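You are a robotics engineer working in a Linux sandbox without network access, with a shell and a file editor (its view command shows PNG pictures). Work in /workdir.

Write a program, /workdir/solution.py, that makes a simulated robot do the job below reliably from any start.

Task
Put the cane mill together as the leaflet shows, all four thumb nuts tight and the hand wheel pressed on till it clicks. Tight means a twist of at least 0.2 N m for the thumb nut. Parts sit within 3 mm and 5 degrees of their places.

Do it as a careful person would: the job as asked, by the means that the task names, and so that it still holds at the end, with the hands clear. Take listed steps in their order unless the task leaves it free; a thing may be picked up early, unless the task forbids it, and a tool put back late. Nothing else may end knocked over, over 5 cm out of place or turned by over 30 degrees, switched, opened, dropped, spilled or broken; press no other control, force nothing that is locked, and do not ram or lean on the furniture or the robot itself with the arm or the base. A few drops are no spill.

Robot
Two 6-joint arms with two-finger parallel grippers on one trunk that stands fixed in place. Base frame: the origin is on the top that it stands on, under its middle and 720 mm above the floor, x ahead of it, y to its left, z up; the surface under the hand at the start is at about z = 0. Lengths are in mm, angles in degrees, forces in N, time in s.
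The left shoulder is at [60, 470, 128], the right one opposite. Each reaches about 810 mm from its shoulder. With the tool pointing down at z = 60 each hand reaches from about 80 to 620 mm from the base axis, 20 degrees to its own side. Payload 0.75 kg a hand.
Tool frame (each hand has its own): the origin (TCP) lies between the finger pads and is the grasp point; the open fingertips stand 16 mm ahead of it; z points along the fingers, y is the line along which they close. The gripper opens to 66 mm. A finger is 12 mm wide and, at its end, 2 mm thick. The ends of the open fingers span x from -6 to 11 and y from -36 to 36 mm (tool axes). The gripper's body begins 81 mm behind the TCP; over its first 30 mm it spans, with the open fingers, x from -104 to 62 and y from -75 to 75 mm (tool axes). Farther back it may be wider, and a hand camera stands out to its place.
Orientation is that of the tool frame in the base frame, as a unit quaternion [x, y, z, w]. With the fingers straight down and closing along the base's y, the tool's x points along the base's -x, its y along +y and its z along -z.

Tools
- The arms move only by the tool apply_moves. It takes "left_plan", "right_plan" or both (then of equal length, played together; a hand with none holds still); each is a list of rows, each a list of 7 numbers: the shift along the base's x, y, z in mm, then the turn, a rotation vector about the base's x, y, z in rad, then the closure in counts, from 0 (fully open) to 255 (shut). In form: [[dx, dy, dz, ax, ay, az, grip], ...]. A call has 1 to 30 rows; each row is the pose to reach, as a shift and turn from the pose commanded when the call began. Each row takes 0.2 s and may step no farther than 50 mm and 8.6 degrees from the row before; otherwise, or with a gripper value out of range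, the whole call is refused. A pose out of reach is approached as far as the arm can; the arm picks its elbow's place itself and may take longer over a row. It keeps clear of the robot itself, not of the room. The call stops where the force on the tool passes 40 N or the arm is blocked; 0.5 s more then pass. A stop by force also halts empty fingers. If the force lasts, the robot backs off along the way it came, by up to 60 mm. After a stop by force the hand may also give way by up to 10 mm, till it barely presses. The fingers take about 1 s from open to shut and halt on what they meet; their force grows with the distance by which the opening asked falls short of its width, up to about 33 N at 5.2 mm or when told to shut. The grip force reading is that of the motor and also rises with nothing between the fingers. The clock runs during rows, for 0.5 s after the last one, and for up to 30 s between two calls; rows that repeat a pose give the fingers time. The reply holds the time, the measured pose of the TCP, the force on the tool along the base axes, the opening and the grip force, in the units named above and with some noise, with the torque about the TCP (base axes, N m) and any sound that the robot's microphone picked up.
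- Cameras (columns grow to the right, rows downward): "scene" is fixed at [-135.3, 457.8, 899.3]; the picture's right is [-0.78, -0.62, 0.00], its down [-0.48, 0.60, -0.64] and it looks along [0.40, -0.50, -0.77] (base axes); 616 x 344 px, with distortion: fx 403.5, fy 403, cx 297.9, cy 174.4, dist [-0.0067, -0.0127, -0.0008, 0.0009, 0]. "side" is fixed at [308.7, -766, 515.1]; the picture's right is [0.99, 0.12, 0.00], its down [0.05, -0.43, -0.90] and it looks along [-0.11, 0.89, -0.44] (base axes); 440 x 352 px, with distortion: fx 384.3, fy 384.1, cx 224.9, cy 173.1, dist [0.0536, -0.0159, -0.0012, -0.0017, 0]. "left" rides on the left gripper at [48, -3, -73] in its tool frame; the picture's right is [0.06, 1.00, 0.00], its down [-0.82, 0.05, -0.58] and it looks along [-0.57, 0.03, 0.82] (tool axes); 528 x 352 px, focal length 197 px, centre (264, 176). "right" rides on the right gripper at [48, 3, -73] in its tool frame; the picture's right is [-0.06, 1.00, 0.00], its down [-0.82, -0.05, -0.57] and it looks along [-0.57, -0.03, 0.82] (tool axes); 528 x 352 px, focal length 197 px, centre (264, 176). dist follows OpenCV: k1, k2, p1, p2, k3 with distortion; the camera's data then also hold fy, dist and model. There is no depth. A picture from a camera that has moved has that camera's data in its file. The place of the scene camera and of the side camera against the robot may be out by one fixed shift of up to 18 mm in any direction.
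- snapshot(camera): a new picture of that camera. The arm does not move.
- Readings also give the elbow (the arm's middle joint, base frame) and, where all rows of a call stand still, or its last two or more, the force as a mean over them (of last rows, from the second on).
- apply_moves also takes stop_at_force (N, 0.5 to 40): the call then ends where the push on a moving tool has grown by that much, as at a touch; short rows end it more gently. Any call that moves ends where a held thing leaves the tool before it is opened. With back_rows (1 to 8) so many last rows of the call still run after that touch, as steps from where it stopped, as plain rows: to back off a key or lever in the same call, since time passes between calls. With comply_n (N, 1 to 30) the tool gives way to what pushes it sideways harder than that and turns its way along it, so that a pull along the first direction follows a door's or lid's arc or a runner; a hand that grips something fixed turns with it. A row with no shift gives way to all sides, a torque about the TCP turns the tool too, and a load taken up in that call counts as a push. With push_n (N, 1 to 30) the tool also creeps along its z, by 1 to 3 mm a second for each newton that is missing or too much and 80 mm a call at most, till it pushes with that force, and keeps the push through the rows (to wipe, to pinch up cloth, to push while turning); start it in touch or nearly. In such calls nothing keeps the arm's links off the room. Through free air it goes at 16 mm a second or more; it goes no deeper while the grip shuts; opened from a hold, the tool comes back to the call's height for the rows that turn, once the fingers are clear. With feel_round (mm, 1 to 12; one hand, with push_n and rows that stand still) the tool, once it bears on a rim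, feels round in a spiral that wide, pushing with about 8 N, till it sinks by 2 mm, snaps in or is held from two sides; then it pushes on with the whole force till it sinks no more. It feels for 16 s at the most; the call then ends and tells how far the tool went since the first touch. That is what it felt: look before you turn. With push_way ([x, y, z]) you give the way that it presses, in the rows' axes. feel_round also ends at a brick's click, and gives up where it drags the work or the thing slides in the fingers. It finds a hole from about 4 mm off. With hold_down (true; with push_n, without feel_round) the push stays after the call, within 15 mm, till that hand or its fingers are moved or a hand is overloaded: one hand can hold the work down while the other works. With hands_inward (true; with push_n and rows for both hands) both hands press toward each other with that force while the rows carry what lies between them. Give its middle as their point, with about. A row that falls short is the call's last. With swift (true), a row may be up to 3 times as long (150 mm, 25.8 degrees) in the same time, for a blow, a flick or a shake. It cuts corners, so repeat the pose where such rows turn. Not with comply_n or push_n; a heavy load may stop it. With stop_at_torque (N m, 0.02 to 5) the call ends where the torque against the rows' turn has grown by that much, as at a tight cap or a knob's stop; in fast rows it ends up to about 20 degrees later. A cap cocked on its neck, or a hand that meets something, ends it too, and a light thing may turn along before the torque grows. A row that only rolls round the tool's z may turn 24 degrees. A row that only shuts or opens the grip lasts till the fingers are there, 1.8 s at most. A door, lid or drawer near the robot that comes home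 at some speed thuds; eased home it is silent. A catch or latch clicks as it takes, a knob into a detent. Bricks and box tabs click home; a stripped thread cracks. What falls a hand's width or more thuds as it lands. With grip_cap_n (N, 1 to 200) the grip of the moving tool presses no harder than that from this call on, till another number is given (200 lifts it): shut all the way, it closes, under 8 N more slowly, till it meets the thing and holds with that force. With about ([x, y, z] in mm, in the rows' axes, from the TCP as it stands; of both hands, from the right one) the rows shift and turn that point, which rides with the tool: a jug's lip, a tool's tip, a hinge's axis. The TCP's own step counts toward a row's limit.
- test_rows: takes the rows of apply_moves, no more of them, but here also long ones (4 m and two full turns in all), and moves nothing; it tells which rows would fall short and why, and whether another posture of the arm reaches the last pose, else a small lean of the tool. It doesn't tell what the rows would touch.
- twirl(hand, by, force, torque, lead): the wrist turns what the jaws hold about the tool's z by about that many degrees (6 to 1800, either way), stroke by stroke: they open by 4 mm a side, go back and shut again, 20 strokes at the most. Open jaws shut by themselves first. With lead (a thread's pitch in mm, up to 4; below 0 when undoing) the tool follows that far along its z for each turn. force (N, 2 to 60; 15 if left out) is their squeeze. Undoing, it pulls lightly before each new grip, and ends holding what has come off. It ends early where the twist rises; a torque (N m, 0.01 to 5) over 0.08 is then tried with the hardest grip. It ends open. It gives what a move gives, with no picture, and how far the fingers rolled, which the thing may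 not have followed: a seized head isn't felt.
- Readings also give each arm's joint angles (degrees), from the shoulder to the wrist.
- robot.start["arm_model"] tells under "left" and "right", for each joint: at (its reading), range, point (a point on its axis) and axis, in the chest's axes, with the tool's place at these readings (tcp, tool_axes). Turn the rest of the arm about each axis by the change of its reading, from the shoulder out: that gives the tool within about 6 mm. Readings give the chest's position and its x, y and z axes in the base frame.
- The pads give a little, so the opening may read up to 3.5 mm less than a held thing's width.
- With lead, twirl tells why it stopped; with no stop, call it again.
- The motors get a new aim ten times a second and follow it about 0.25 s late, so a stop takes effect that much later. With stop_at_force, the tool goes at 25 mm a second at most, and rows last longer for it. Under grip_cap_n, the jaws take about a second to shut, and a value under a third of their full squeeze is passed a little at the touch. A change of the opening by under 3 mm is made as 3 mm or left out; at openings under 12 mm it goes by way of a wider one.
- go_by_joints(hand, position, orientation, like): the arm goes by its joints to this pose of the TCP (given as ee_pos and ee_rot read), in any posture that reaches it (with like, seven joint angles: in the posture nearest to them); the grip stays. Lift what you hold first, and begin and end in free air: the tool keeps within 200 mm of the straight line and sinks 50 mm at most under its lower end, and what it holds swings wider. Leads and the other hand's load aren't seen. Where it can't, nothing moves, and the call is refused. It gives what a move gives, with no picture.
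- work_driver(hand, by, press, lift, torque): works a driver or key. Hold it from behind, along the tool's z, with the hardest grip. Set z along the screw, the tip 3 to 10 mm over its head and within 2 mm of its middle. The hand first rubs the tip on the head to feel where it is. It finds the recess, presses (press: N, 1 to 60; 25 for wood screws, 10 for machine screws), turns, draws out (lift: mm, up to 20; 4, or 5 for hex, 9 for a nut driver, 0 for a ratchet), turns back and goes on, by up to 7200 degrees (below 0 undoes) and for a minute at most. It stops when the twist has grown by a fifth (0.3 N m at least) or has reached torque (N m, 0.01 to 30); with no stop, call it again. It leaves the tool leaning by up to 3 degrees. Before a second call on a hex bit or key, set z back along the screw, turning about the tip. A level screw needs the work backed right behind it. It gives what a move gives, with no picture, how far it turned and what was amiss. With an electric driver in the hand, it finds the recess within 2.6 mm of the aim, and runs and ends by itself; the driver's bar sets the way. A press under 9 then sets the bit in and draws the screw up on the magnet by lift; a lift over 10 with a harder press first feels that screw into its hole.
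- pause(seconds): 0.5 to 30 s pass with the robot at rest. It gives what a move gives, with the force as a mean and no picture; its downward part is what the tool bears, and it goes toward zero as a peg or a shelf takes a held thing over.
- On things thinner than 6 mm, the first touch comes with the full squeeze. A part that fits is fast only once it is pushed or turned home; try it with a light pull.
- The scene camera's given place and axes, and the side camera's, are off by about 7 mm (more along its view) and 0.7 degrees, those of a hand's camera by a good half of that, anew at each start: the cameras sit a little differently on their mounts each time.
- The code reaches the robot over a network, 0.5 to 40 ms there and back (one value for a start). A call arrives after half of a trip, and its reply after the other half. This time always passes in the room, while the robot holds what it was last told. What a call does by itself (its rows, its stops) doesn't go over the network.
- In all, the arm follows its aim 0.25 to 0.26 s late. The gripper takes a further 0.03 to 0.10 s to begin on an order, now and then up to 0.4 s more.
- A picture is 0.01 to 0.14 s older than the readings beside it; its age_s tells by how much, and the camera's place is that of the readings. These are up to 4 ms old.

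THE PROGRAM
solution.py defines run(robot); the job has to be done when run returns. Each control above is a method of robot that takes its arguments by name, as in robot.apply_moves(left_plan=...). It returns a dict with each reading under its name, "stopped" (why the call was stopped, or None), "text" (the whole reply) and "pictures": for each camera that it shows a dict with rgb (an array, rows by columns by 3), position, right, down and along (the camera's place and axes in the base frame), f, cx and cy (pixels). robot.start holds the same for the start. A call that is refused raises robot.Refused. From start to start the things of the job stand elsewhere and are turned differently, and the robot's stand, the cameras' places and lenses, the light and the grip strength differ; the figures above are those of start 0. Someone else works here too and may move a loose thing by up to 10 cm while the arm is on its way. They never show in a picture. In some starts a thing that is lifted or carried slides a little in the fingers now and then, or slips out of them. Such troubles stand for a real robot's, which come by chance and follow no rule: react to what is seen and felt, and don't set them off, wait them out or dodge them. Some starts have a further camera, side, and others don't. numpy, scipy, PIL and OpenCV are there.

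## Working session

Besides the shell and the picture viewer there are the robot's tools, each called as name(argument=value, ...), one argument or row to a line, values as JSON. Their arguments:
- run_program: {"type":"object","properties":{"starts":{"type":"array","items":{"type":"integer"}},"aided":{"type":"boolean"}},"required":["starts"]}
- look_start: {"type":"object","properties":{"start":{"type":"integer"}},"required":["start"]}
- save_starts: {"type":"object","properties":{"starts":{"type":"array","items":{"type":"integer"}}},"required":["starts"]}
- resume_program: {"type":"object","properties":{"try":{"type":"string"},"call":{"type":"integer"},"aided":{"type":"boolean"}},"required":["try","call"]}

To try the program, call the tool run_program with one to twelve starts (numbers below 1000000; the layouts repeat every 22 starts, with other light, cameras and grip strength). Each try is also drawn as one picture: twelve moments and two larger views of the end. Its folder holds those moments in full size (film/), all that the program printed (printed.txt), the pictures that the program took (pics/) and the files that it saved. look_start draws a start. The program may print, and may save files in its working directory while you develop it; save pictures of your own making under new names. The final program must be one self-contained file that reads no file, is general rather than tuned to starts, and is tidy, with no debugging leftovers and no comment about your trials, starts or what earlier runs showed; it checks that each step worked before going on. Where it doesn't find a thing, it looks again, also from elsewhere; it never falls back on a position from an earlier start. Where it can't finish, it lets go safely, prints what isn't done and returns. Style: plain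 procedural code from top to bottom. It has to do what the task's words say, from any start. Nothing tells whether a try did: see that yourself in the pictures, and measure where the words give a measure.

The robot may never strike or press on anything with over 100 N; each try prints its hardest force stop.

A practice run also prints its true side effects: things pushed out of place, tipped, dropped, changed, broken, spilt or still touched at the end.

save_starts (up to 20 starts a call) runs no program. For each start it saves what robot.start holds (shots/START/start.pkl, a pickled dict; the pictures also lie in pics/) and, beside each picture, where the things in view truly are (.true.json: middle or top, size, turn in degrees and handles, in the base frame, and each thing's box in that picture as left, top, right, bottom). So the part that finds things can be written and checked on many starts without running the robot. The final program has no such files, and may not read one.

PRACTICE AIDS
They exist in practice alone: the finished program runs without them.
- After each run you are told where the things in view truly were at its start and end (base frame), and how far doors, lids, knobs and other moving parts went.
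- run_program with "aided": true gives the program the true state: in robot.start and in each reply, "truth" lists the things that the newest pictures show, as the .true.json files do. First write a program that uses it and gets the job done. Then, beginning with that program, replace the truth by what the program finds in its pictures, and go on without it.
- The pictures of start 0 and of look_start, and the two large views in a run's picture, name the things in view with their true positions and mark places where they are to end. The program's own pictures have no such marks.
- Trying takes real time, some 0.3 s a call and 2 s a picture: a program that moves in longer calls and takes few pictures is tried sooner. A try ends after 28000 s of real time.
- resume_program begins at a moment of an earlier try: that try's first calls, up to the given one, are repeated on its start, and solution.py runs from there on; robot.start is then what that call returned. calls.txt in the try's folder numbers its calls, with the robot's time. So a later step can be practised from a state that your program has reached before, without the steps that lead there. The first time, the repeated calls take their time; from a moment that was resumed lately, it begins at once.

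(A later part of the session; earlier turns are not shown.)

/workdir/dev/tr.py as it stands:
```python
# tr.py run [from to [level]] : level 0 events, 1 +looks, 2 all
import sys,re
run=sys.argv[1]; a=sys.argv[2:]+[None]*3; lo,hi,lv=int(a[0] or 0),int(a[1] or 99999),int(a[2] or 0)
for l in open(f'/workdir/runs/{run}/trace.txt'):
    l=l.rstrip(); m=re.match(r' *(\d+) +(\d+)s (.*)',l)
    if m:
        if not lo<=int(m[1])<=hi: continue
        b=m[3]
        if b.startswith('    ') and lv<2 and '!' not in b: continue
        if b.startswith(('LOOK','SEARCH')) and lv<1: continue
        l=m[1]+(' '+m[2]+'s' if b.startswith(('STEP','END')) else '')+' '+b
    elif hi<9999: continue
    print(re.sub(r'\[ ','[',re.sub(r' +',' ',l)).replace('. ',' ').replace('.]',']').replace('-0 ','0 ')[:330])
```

```bash
cd /workdir/dev; python3 tr.py 032_start2 | grep -v TWIST | cut -c1-170
```

```text
32 146s STEP fit juice pan
45 PICK_UP 18.2s None pan left cost 2.9 grip 0.1 z[-0.2 -5 -57.1] goal [258.9 25.4 32 ] slip [-0.4 0.4 -1.4 -0.1 0.1 -0.2]
70 LET_GO 6.2s pan True [-0.8 -0.8 23.1] t[1.3 0.2] y-0.2 frame [258.8 26.2 12.2]
70 190s STEP fit short roller
82 PICK_UP 9.7s None short roller left cost 3.0 grip 0.1 z[-0.2 -4.9 -57.1] goal [258.7 26 87.2] slip [0.2 0 0 0 -0.1 -0.4]
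105 LET_GO 4.3s short roller True [-0.2 0.8 74.9] ax[-0.7 57.3 0.8] frame [259 26.6 12.2]
105 221s STEP fit right block
117 PICK_UP 9.0s None block left cost 1.5 grip 0.1 z[8 -0.3 -56.7] goal [256.9 -13.5 91.1] slip [-0.8 0 0.7 0 -0.6 0 ]
142 LET_GO 8.9s block True [0.7 -39.9 76.4] t[-0.8 0.3] y0.6 frame [259 26.1 11.9]
142 264s STEP fit left block
153 PICK_UP 9.5s None block left cost 1.8 grip 0.0 z[0 0.1 -57.3] goal [261.1 65.9 91 ] slip [1.2 0.1 -1.4 0 0.2 0 ]
174 LET_GO 4.8s block True [-1.7 40.7 77.5] t[0.5 -0.1] y0.2 frame [258.9 26 11.8]
174 301s STEP fit long roller
186 PICK_UP 10.4s None long roller left cost 0.5 grip 0.0 z[-0.1 0 -57.3] goal [259.1 26 128.8] slip [-0.2 0 -0.6 -0.1 -0.4 0 ]
206 LET_GO 3.8s long roller True [-0.6 1.3 117.7] ax[0 57.3 0.2] frame [258.8 26.3 12.1]
206 333s STEP fit left saddle
206 PLAN_STOPOVER 22.3s right cost 9.7 grip 0.1 z[5.3 -5.9 -56.7] goal [276.5 -115.1 12 ]
221 PICK_UP 19.2s None saddle right cost 9.7 grip 0.1 z[5.3 -5.9 -56.7] goal [276.5 -115.1 12 ] slip [0.5 0 -1.3 0 0.9 -0.1]
235 LET_GO 2.9s saddle True [24.5 -141.1 -0.1] t[-0.1 0 ] y-45.1 frame [259 26 12.2]
253 PICK_UP 14.1s None saddle left cost 7.9 grip 2.0 z[23.2 -1.2 -52.4] goal [261.1 66.1 139.2] slip [0.4 -0.2 -0.1 -0.1 -0.2 -0.6]
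267 l 1 [0.1 0.3 -10.1] F [0 1 -1] w 15.4 stop_at=16 sa[0.1 40.8 113.3] t[1.7 -1.8] y0.4 ! stopped in row 1 (left hand): TOUCH
267 TROUBLE stopped in row 1 (left hand): TOUCH
290 LET_GO 3.6s saddle True [-1.5 40.4 119.7] t[0.1 0.8] y0.0 frame [258.8 26 12.1]
290 443s STEP fit right saddle
303 PICK_UP 12.9s None saddle right cost 4.0 grip 0.8 z[-0.1 0 -57.3] goal [256.8 -13.8 139.2] slip [0.2 0 -0.2 -0.1 -1 0.1]
325 LET_GO 3.5s saddle True [-0.9 -40.1 116.8] t[0.7 -0.1] y-0.1 frame [259.2 26.5 11.8]
325 478s STEP fit cover
337 PICK_UP 10.1s None cover right cost 4.6 grip 0.1 z[4.3 6.6 -56.7] goal [259.2 26.6 152.8] slip [0.8 -0.3 -0.6 0.3 -0.6 0.1]
356 LET_GO 5.5s cover True [-0.8 -0.3 141.9] t[-0.4 -0.2] y0.3 frame [259 25.9 11.9]
356 510s STEP fit thumb nut 1
368 PICK_UP 10.6s None nut left cost 4.5 grip 0.5 z[15 -4.6 -55.1] goal [288.3 64.5 166.8] slip [-2.2 -0.1 -0.9 0.1 -4.8 -0.7]
383 LET_GO 3.7s nut True [27.4 40.1 154.8] ax[-0.4 0 57.3] frame [259.1 26 11.8]
383 538s STEP tighten thumb nut 1
383 PLAN_STROKES 0.3s left (-150, 150)
465 DONE [27.5 40.1 145.6] ax[-1.7 -1 57.3]
465 663s STEP fit thumb nut 2
481 PICK_UP 12.9s None nut right cost 6.0 grip 0.5 z[-7.7 13.8 -55.1] goal [230.1 -12.4 167 ] slip [-0.7 0 -0.3 -0.1 -5.5 0.4]
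494 LET_GO 3.7s nut True [-27.3 -40.5 154.1] ax[-0.2 0.8 57.3] frame [259 26.2 11.8]
494 688s STEP tighten thumb nut 2
494 PLAN_STROKES 0.3s right (-150, 150)
586 DONE [-27 -40.2 145.5] ax[1 1.7 57.3]
586 798s STEP fit thumb nut 3
598 PICK_UP 12.1s None nut right cost 4.8 grip 0.5 z[15.3 3.6 -55.1] goal [284.1 -15 167 ] slip [-0.6 -0.1 -0.7 0 -5.3 0.1]
612 LET_GO 3.1s nut True [27.6 -40.1 154.9] ax[-0.6 -0.2 57.3] frame [259.1 26.2 12 ]
612 829s STEP tighten thumb nut 3
612 PLAN_STROKES 0.4s right (-150, 150)
692 DONE [26.6 -40 145.3] ax[1.3 0.3 57.3]
692 939s STEP fit thumb nut 4
706 PICK_UP 13.4s None nut left cost 3.4 grip 0.1 z[-2.6 7.6 -56.7] goal [234.5 67.7 167.2] slip [0.1 -0.2 -2 0 -1.5 -0.1]
721 LET_GO 3.4s nut True [-26.9 39.5 153.7] ax[-1.2 2.6 57.2] frame [258.8 26.2 12.2]
721 969s STEP tighten thumb nut 4
721 PLAN_STROKES 0.5s left (-150, 150)
790 DONE [-27.3 39.4 146.2] ax[-0.2 0 57.3]
790 1073s STEP tighten thumb nut 1
790 PLAN_STROKES 0.5s left (-150, 150)
810 l 15 [0 0 -1] F [2 -4 2] w 0.0 stop_at=0.15 [271.4 66.6 176.6] ! stopped in row 7 (left hand): the held thing left the tool
810 TROUBLE stopped in row 7 (left hand): the held thing left the tool
815 PLAN_STROKES 0.6s left (-150, 150)
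840 DONE [27.6 40.1 145.4] ax[-1.3 -1.6 57.3]
840 1105s STEP tighten thumb nut 2
840 PLAN_STROKES 0.4s right (-150, 150)
862 r 15 [0 0.1 -1 ] F [2 3 1] w 0.0 stop_at=0.15 [248.4 -20.7 178.4] ! stopped in row 4 (right hand): the held thing left the tool
862 TROUBLE stopped in row 4 (right hand): the held thing left the tool
867 PLAN_STROKES 0.5s right (-150, 150)
892 DONE [-27 -40 145.4] ax[0.8 1.2 57.3]
892 1135s STEP tighten thumb nut 3
892 PLAN_STROKES 0.3s right (-150, 150)
915 DONE [27 -40.4 145.8] ax[-0.1 1.9 57.3]
915 1147s STEP tighten thumb nut 4
915 PLAN_STROKES 0.4s left (-150, 150)
941 DONE [-27.5 39.9 145.8] ax[0.9 -0.8 57.3]
941 1162s STEP fit_wheel hand wheel
954 PICK_UP 7.5s None wheel right cost 3.1 grip 0.0 z[3.3 57.2 -0.1] goal [256.1 -33.2 129 ] slip [-0.8 -0.1 -0.9 0.1 0.1 -0.3]
976 l 8 [0 0 0] F [-9 27 7] w 0.0 push_n=24 hands_i=True wh[0.2 -59.1 116.3] ax[0.4 -57.3 0.3] ! heard: snap
976 r 8 [0 0 0] F [-11 -26 5] w 26.9 push_n=24 hands_i=True wh[0.2 -59.1 116.3] ax[0.4 -57.3 0.3] ! heard: snap
989 LET_GO 4.6s wheel True [-0.3 -59.7 116 ] ax[0.5 -57.3 0.2] frame [260.9 25.9 11.9]
989 DONE [-0.3 -59.7 116 ] ax[0.5 -57.3 0.2]
992 1222s END
```

```bash
cd /workdir/dev; python3 tr.py 032_start2 790 842 2 | cut -c1-150; python3 tr.py 032_start2 258 292 2 | cut -c1-150
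```

```text
790 LOOK l fr+81 bo+84 co+70 nu+73
790 DONE [-27.3 39.4 146.2] ax[-0.2 0 57.3]
790 1073s STEP tighten thumb nut 1
790 PLAN_STROKES 0.5s left (-150, 150)
791 l 1 [0 1.4 2.8] F [-2 6 -3] w 38.4 [234.2 66.9 213.5]
792 l 5 [59.1 -2.6 -3.5] F [-5 7 -3] w 38.4 [289 64.1 211.3]
793 go_by l 1 [0 0 0] F [2 -2 3] w 38.4 [289.3 64.3 206.8]
794 l 1 [0 0 -0] F [-2 5 0] w 38.4 [289 65.1 205.6]
795 l 1 [0 0 -0] F [-3 4 0] w 38.4 [288.8 65 205.4]
796 l 1 [0 0 -0] F [-4 7 -4] w 38.4 [288.3 65.4 203.5]
797 l 1 [0 0 -0] F [1 -2 1] w 38.4 [289 64 203.7]
797 TWIST 1.0s 0.12
798 LOOK l fr+83 bo+83 co+71 nu+80 nu+78
799 l 2 [-4.8 2 -10.6] F [5 -9 1] w 38.4 [287.6 65.3 186 ]
800 l 1 [2.3 0.6 4 ] F [5 -9 2] w 38.4 [289.1 65.4 187.8]
801 l 1 [0 0 -0] F [5 -9 2] w 38.4 [288.4 65.3 188.3]
802 LOOK l fr+82 bo+83 co+69 nu+79
803 l 2 [-1.4 -2.1 -27 ] F [1 0 2] w 38.4 [288.8 66 173.8]
804 l 1 [0.6 -3.1 10 ] F [-3 7 -2] w 38.4 [287.5 64.9 176.3]
805 l 1 [0.5 2 -1 ] F [-1 1 0] w 24.9 [288.2 64.7 176.3]
806 l 1 [0 0 -0] F [3 -3 4] w 24.4 [288.2 64.2 176.5]
807 l 1 [0 0 -0] F [-1 1 0] w 24.1 [288.2 64.4 176.5]
808 l 1 [0 0 -0] F [4 -4 4] w 24.1 [288.1 64.2 176.5]
809 l 1 [0 0 -0] F [-2 3 1] w 24.1 [288.1 64.4 176.4]
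809 TWIST 3.5s 0.25
810 l 15 [0 0 -1] F [2 -4 2] w 0.0 stop_at=0.15 [271.4 66.6 176.6] ! stopped in row 7 (left hand): the held thing left the tool
810 TROUBLE stopped in row 7 (left hand): the held thing left the tool
811 go_by l 1 [0 0 0] F [-1 1 5] w 0.0 [271 66.7 175.7]
812 l 1 [0 0 0] F [-3 5 3] w 11.8 [270.9 68.5 174.1]
813 l 1 [0.5 -1.1 14.4] F [-5 7 -3] w 12.0 [270.9 68.2 180.6]
814 l 1 [-1.4 0 12 ] F [-2 4 -3] w 12.0 [270.6 68.7 191.7]
815 l 3 [0.7 -1.7 15.6] F [-5 8 -3] w 12.0 [271.7 66.2 209.5]
815 PLAN_STROKES 0.6s left (-150, 150)
816 l 1 [1.1 1.2 -4.4] F [-4 7 -3] w 38.9 [271.6 66.4 206.6]
817 l 24 [17.9 2.1 6.8] F [6 -9 3] w 38.9 [289 64.5 205 ]
818 go_by l 1 [0 0 0] F [0 -1 3] w 38.9 [288.9 64.6 201.5]
819 l 1 [0 0 -0] F [-1 1 0] w 38.9 [288.8 64.8 200.2]
820 l 1 [0 0 -0] F [1 -4 3] w 38.9 [288.8 64.6 197.7]
821 l 1 [0 0 -0] F [0 -1 1] w 38.9 [288.6 64.5 197.4]
822 l 1 [0 0 -0] F [0 -2 1] w 38.9 [288.4 64.4 197.3]
822 TWIST 1.0s 0.11
823 LOOK l fr+81 bo+83 co+72 nu+78 nu+77
824 l 1 [3.1 2.9 -4.2] F [6 -10 2] w 38.9 [289.5 66.6 184.7]
825 l 1 [-2.1 -5.7 10.3] F [2 0 -4] w 38.9 [289.6 64.8 190.7]
826 l 1 [0 0 -0] F [1 2 -3] w 38.9 [289.7 64 193.2]
827 LOOK l fr+78 bo+83 co+69 nu+79
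828 l 2 [0 2.7 -34.9] F [3 -3 8] w 38.9 [287.8 66.5 173.5]
829 l 1 [1.9 -2 3.6] F [-4 6 -1] w 38.9 [287.8 66.5 173.5]
830 l 1 [1.5 -1.3 2.3] F [-5 8 -4] w 38.9 [288.8 64.8 174.7]
831 l 1 [-1.5 0.7 1.5] F [-2 3 0] w 25.8 [289.3 64.6 175 ]
832 l 1 [0 0 -0] F [-1 0 1] w 25.8 [289.4 64.1 175.1]
833 l 1 [0 0 -0] F [0 -1 1] w 25.8 [289.5 63.6 175.2]
834 l 1 [0 0 -0] F [-2 1 0] w 25.8 [289.5 63.7 175.1]
835 l 1 [0 0 -0] F [3 -5 5] w 25.5 [289.3 63.2 175.2]
835 TWIST 2.7s 0.31
836 l 1 [0 0 0] F [-1 0 1] w 38.4 [289.3 63 175.2]
837 l 1 [0.7 -1.3 13.3] F [-4 5 -3] w 38.4 [289.3 63.3 184.5]
838 l 1 [-1.6 -1.5 10.7] F [-2 5 -3] w 38.4 [289.9 62.3 194.5]
839 l 2 [0.3 -1.3 7.9] F [-4 9 -3] w 38.4 [289.8 62.1 205.8]
840 LOOK l fr+83 bo+83 co+70 nu+78 nu+78
840 DONE [27.6 40.1 145.4] ax[-1.3 -1.6 57.3]
840 1105s STEP tighten thumb nut 2
840 PLAN_STROKES 0.4s right (-150, 150)
841 l 18 [-79.9 322.2 21.1] F [2 -3 2] w 38.4 [211.1 379.6 234.8]
842 r 1 [-2.5 -0.8 -0.6] F [4 0 4] w 38.6 [205.1 -388.2 218.3]
258 LOOK l fr+71 bo+82 sa+75* lo+72 bl+76 sa[-1.3 40.4 169.4] t[0.3 -0.1] y0.0
259 l 1 [1.3 3.4 -9.7] F [1 -1 1] w 15.4 push_n=5 sa[-1.3 40 161.9] t[0.1 0 ] y-0.3
260 l 1 [5.5 2.4 -3 ] F [-2 0 1] w 15.4 push_n=5 sa[0.1 40.6 158.4] t[0.1 -0.3] y0.1
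261 l 1 [-4.4 -1 8.9] F [3 -9 0] w 15.4 push_n=5 sa[0.4 39.8 153.7] t[0.1 0 ] y-0.1
262 LOOK l fr+72 bo+81 sa+71* lo+70 bl+72 sa[-0.3 39.6 154.3] t[0.7 0 ] y0.0
263 l 2 [-1.8 -1.2 -32 ] F [0 -1 9] w 15.4 stop_at=16 sa[0.1 39.7 142.1] t[-0.9 0.9] y-0.1
264 l 1 [2.9 1.5 -10.4] F [-2 1 19] w 15.4 stop_at=16 sa[0.2 39.7 141.9] t[-1 1.1] y-0.3
265 l 1 [0.8 -1.4 -7.6] F [-8 12 19] w 15.4 stop_at=16 sa[0.1 39.6 141.8] t[-0.9 0.8] y-0.2
266 l 1 [0 0.7 -11.3] F [-10 13 28] w 15.4 stop_at=16 sa[0.2 39.5 141.7] t[-0.7 0.9] y-0.2
267 l 1 [0.1 0.3 -10.1] F [0 1 -1] w 15.4 stop_at=16 sa[0.1 40.8 113.3] t[1.7 -1.8] y0.4 ! stopped in row 1 (left hand): TOUCH
267 TROUBLE stopped in row 1 (left hand): TOUCH
268 go_by l 1 [0 0 0] F [-2 0 6] w 15.4 sa[0.1 40.7 113.2] t[1.7 -1.8] y0.4
269 l 1 [0.6 -1.3 16.5] F [0 3 -7] w 15.4 sa[-0.6 40.9 116.1] t[2 -1.9] y0.7
270 l 2 [-0.1 -0.3 15.1] F [0 2 -8] w 15.4 sa[-0.6 40.7 126.9] t[2.3 -2.4] y0.5
271 l 3 [-1 0.3 32.4] F [1 -1 -7] w 15.4 sa[-0.5 40.9 153.3] t[2.1 -2.9] y0.1
272 l 3 [3.9 2.7 26.6] F [0 -3 -5] w 15.4 sa[1 40.8 180.2] t[1.8 -2.4] y0.1
273 l 2 [-6.2 -1 -2.2] F [4 -9 1] w 15.4 sa[0.3 38.9 182.5] t[-0.1 0.8] y-0.6
274 LOOK l fr+72 bo+82 sa+70* lo+68 bl+66 sa[-0.6 39.3 187.1] t[-1.1 0.9] y-1.0
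275 l 2 [5.6 0.8 -26.4] F [0 -1 0] w 15.4 sa[-0.5 40.6 173 ] t[-0.6 0.4] y-0.1
276 l 1 [1.7 -3.2 1 ] F [-4 8 -6] w 15.4 sa[-0.4 40.1 167.9] t[-0.1 0 ] y0.1
277 LOOK l fr+73 bo+81 sa+71* lo+68 bl+73 sa[-0.3 40.1 168 ] t[0.2 -0.1] y0.0
278 l 1 [-5.2 1.4 -5 ] F [2 -4 1] w 15.4 push_n=5 sa[-0.2 40.1 161.8] t[0.5 0.1] y0.2
279 l 1 [-2.7 -1.2 0.3] F [4 -7 -1] w 15.4 push_n=5 sa[-1 39.4 154.9] t[0 -0] y-0.2
280 LOOK l fr+69 bo+82 sa+73* lo+70 bl+73 sa[-1.7 39.3 155.3] t[0 0.1] y-0.0
281 l 2 [5.5 3.1 -26.9] F [2 -2 0] w 15.4 stop_at=16 sa[-1.4 40.7 137.6] t[-0.3 0.3] y-0.2
282 l 1 [1.2 -0.1 -8.1] F [-2 0 1] w 15.4 stop_at=16 sa[-1.2 40.8 129.7] t[0 -0.2] y-0.2
283 l 1 [0.7 0.5 -4.4] F [0 -3 1] w 15.4 stop_at=16 sa[-1.1 40.8 126 ] t[-0.1 -0.1] y-0.3
284 LOOK l fr-63 bo+78 sa+68* lo+56 bl+68 sa[-1.3 40.4 126 ] t[0.8 0 ] y0.0
285 l 1 [-1.6 -0.9 5.1] F [2 -6 1] w 27.4 sa[-0.4 40.9 125.6] t[0.8 0 ] y0.2
286 l 1 [0.5 -1.5 17.9] F [0 -1 -4] w 27.4 [283.5 66.2 168.8]
287 l 1 [-1.8 -1.3 11 ] F [0 0 -4] w 27.4 [282.8 65 179.9]
288 l 2 [4.4 2.7 27 ] F [0 0 -3] w 27.4 [285.1 64.6 206 ]
289 l 1 [-4.4 -1.9 3.1] F [0 0 -3] w 27.4 [284.5 65.3 209.2]
290 LOOK l fr+72 bo+80 sa+78 lo+65 bl+71
290 LET_GO 3.6s saddle True [-1.5 40.4 119.7] t[0.1 0.8] y0.0 frame [258.8 26 12.1]
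290 443s STEP fit right saddle
291 l 17 [-73.9 316.9 6.8] F [2 -3 2] w 27.4 [209.8 383 233.9]
292 r 1 [1.3 1.5 2.7] F [0 -2 -3] w 35.8 [209.9 -379.1 233.2]
```

```bash
cd /workdir/dev; for r in 027_start0 032_start2; do echo $r; python3 tr.py $r 0 2000 2 | grep -E "TWIST|STEP tighten|stop_at=0.15" | awk '/STEP/{printf "\n%s: ",$NF} /TWIST/{printf "T%s ",$NF} /stop_at/{ if ($0 ~ /stopped/) {match($0,/row [0-9]+/); printf "S(%s) ",substr($0,RSTART+4,RLENGTH-4)} else printf ". "}'; echo; done; python3 tr.py 032_start2 445 465 2 | cut -c1-250
```

```text
027_start0

1: T0.07 . . . . . . . . . . . S(9) T0.29 
2: T0.11 . . . . . . . . S(5) T0.53 
3: T0.07 . . . . . . . . . . . . . S(6) T0.39 
4: T0.08 . . . . . . . . S(6) T0.46 
1: T0.05 T0.47 
2: T0.10 T0.39 
3: T0.10 T0.59 
4: T0.08 T0.54 
032_start2

1: T0.10 . . . . . . . S(8) T0.36 
2: T0.07 . . . . . . . S(5) T0.30 
3: T0.07 . . . . . . . S(8) T0.59 
4: T0.11 . . . . . . . S(6) T0.57 
1: T0.12 T0.25 S(7) T0.11 T0.31 
2: T0.07 T0.20 S(4) T0.09 T0.36 
3: T0.08 T0.53 
4: T0.07 T0.42 
445 l 15 [0 0 -1] F [4 -8 4] w 24.4 stop_at=0.15 [289.1 64.1 178 ]
446 l 1 [0 0 -0] F [1 -2 1] w 38.4 [288.4 64.9 178.1]
447 l 15 [0 0 -0] F [5 -7 1] w 38.4 [289.4 64.4 175.7]
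448 LOOK l fr+85 bo+83 co+67 nu+79
449 l 1 [0 0 0] F [3 -6 1] w 24.9 [288.3 63.8 175.1]
450 l 15 [0 0 -1] F [-2 2 5] w 24.4 stop_at=0.15 [283.9 67.3 174.7] stopped in row 8 (left hand): the torque grew by the amount asked
451 l 1 [0 0 0] F [2 -4 2] w 38.4 [286 64.3 174.7]
452 l 6 [0 0 -0] F [-3 4 -1] w 38.4 [288.3 67 177.3]
453 LOOK l fr+83 bo+83 co+67 nu+78
454 l 2 [0.2 1.3 2.8] F [4 -9 3] w 38.4 [287.2 64.3 173.9]
455 l 1 [2.2 -1.4 5.6] F [2 -4 -2] w 38.4 [287.3 64.3 174.5]
456 l 1 [-1.6 -0.9 -6.2] F [0 1 0] w 24.1 [287.9 63.3 175.6]
457 l 1 [0 0 -0] F [0 -1 0] w 24.1 [287.9 63.4 175.7]
458 l 1 [0 0 -0] F [-1 1 1] w 24.1 [287.9 63.5 175.6]
459 l 1 [0 0 -0] F [3 -5 1] w 24.1 [287.9 63.5 175.7]
460 l 1 [0 0 -0] F [2 -5 1] w 24.1 [287.8 63.6 175.7]
460 TWIST 4.4s 0.36
461 l 1 [0 0 -0] F [1 -2 0] w 38.9 [287.8 63.6 175.7]
462 l 1 [0.4 -0.8 13.5] F [0 1 -4] w 38.9 [288.5 64.1 180.8]
463 l 2 [-1.4 -0.5 14.8] F [0 2 -4] w 38.9 [288.8 63.6 197.4]
464 l 2 [2.4 -1.9 4.5] F [-5 8 -4] w 38.9 [287.8 61.5 211 ]
465 LOOK l fr+82 bo+84 co+72 nu+84 nu+75 nu+81
465 DONE [27.5 40.1 145.6] ax[-1.7 -1 57.3]
465 663s STEP fit thumb nut 2
```

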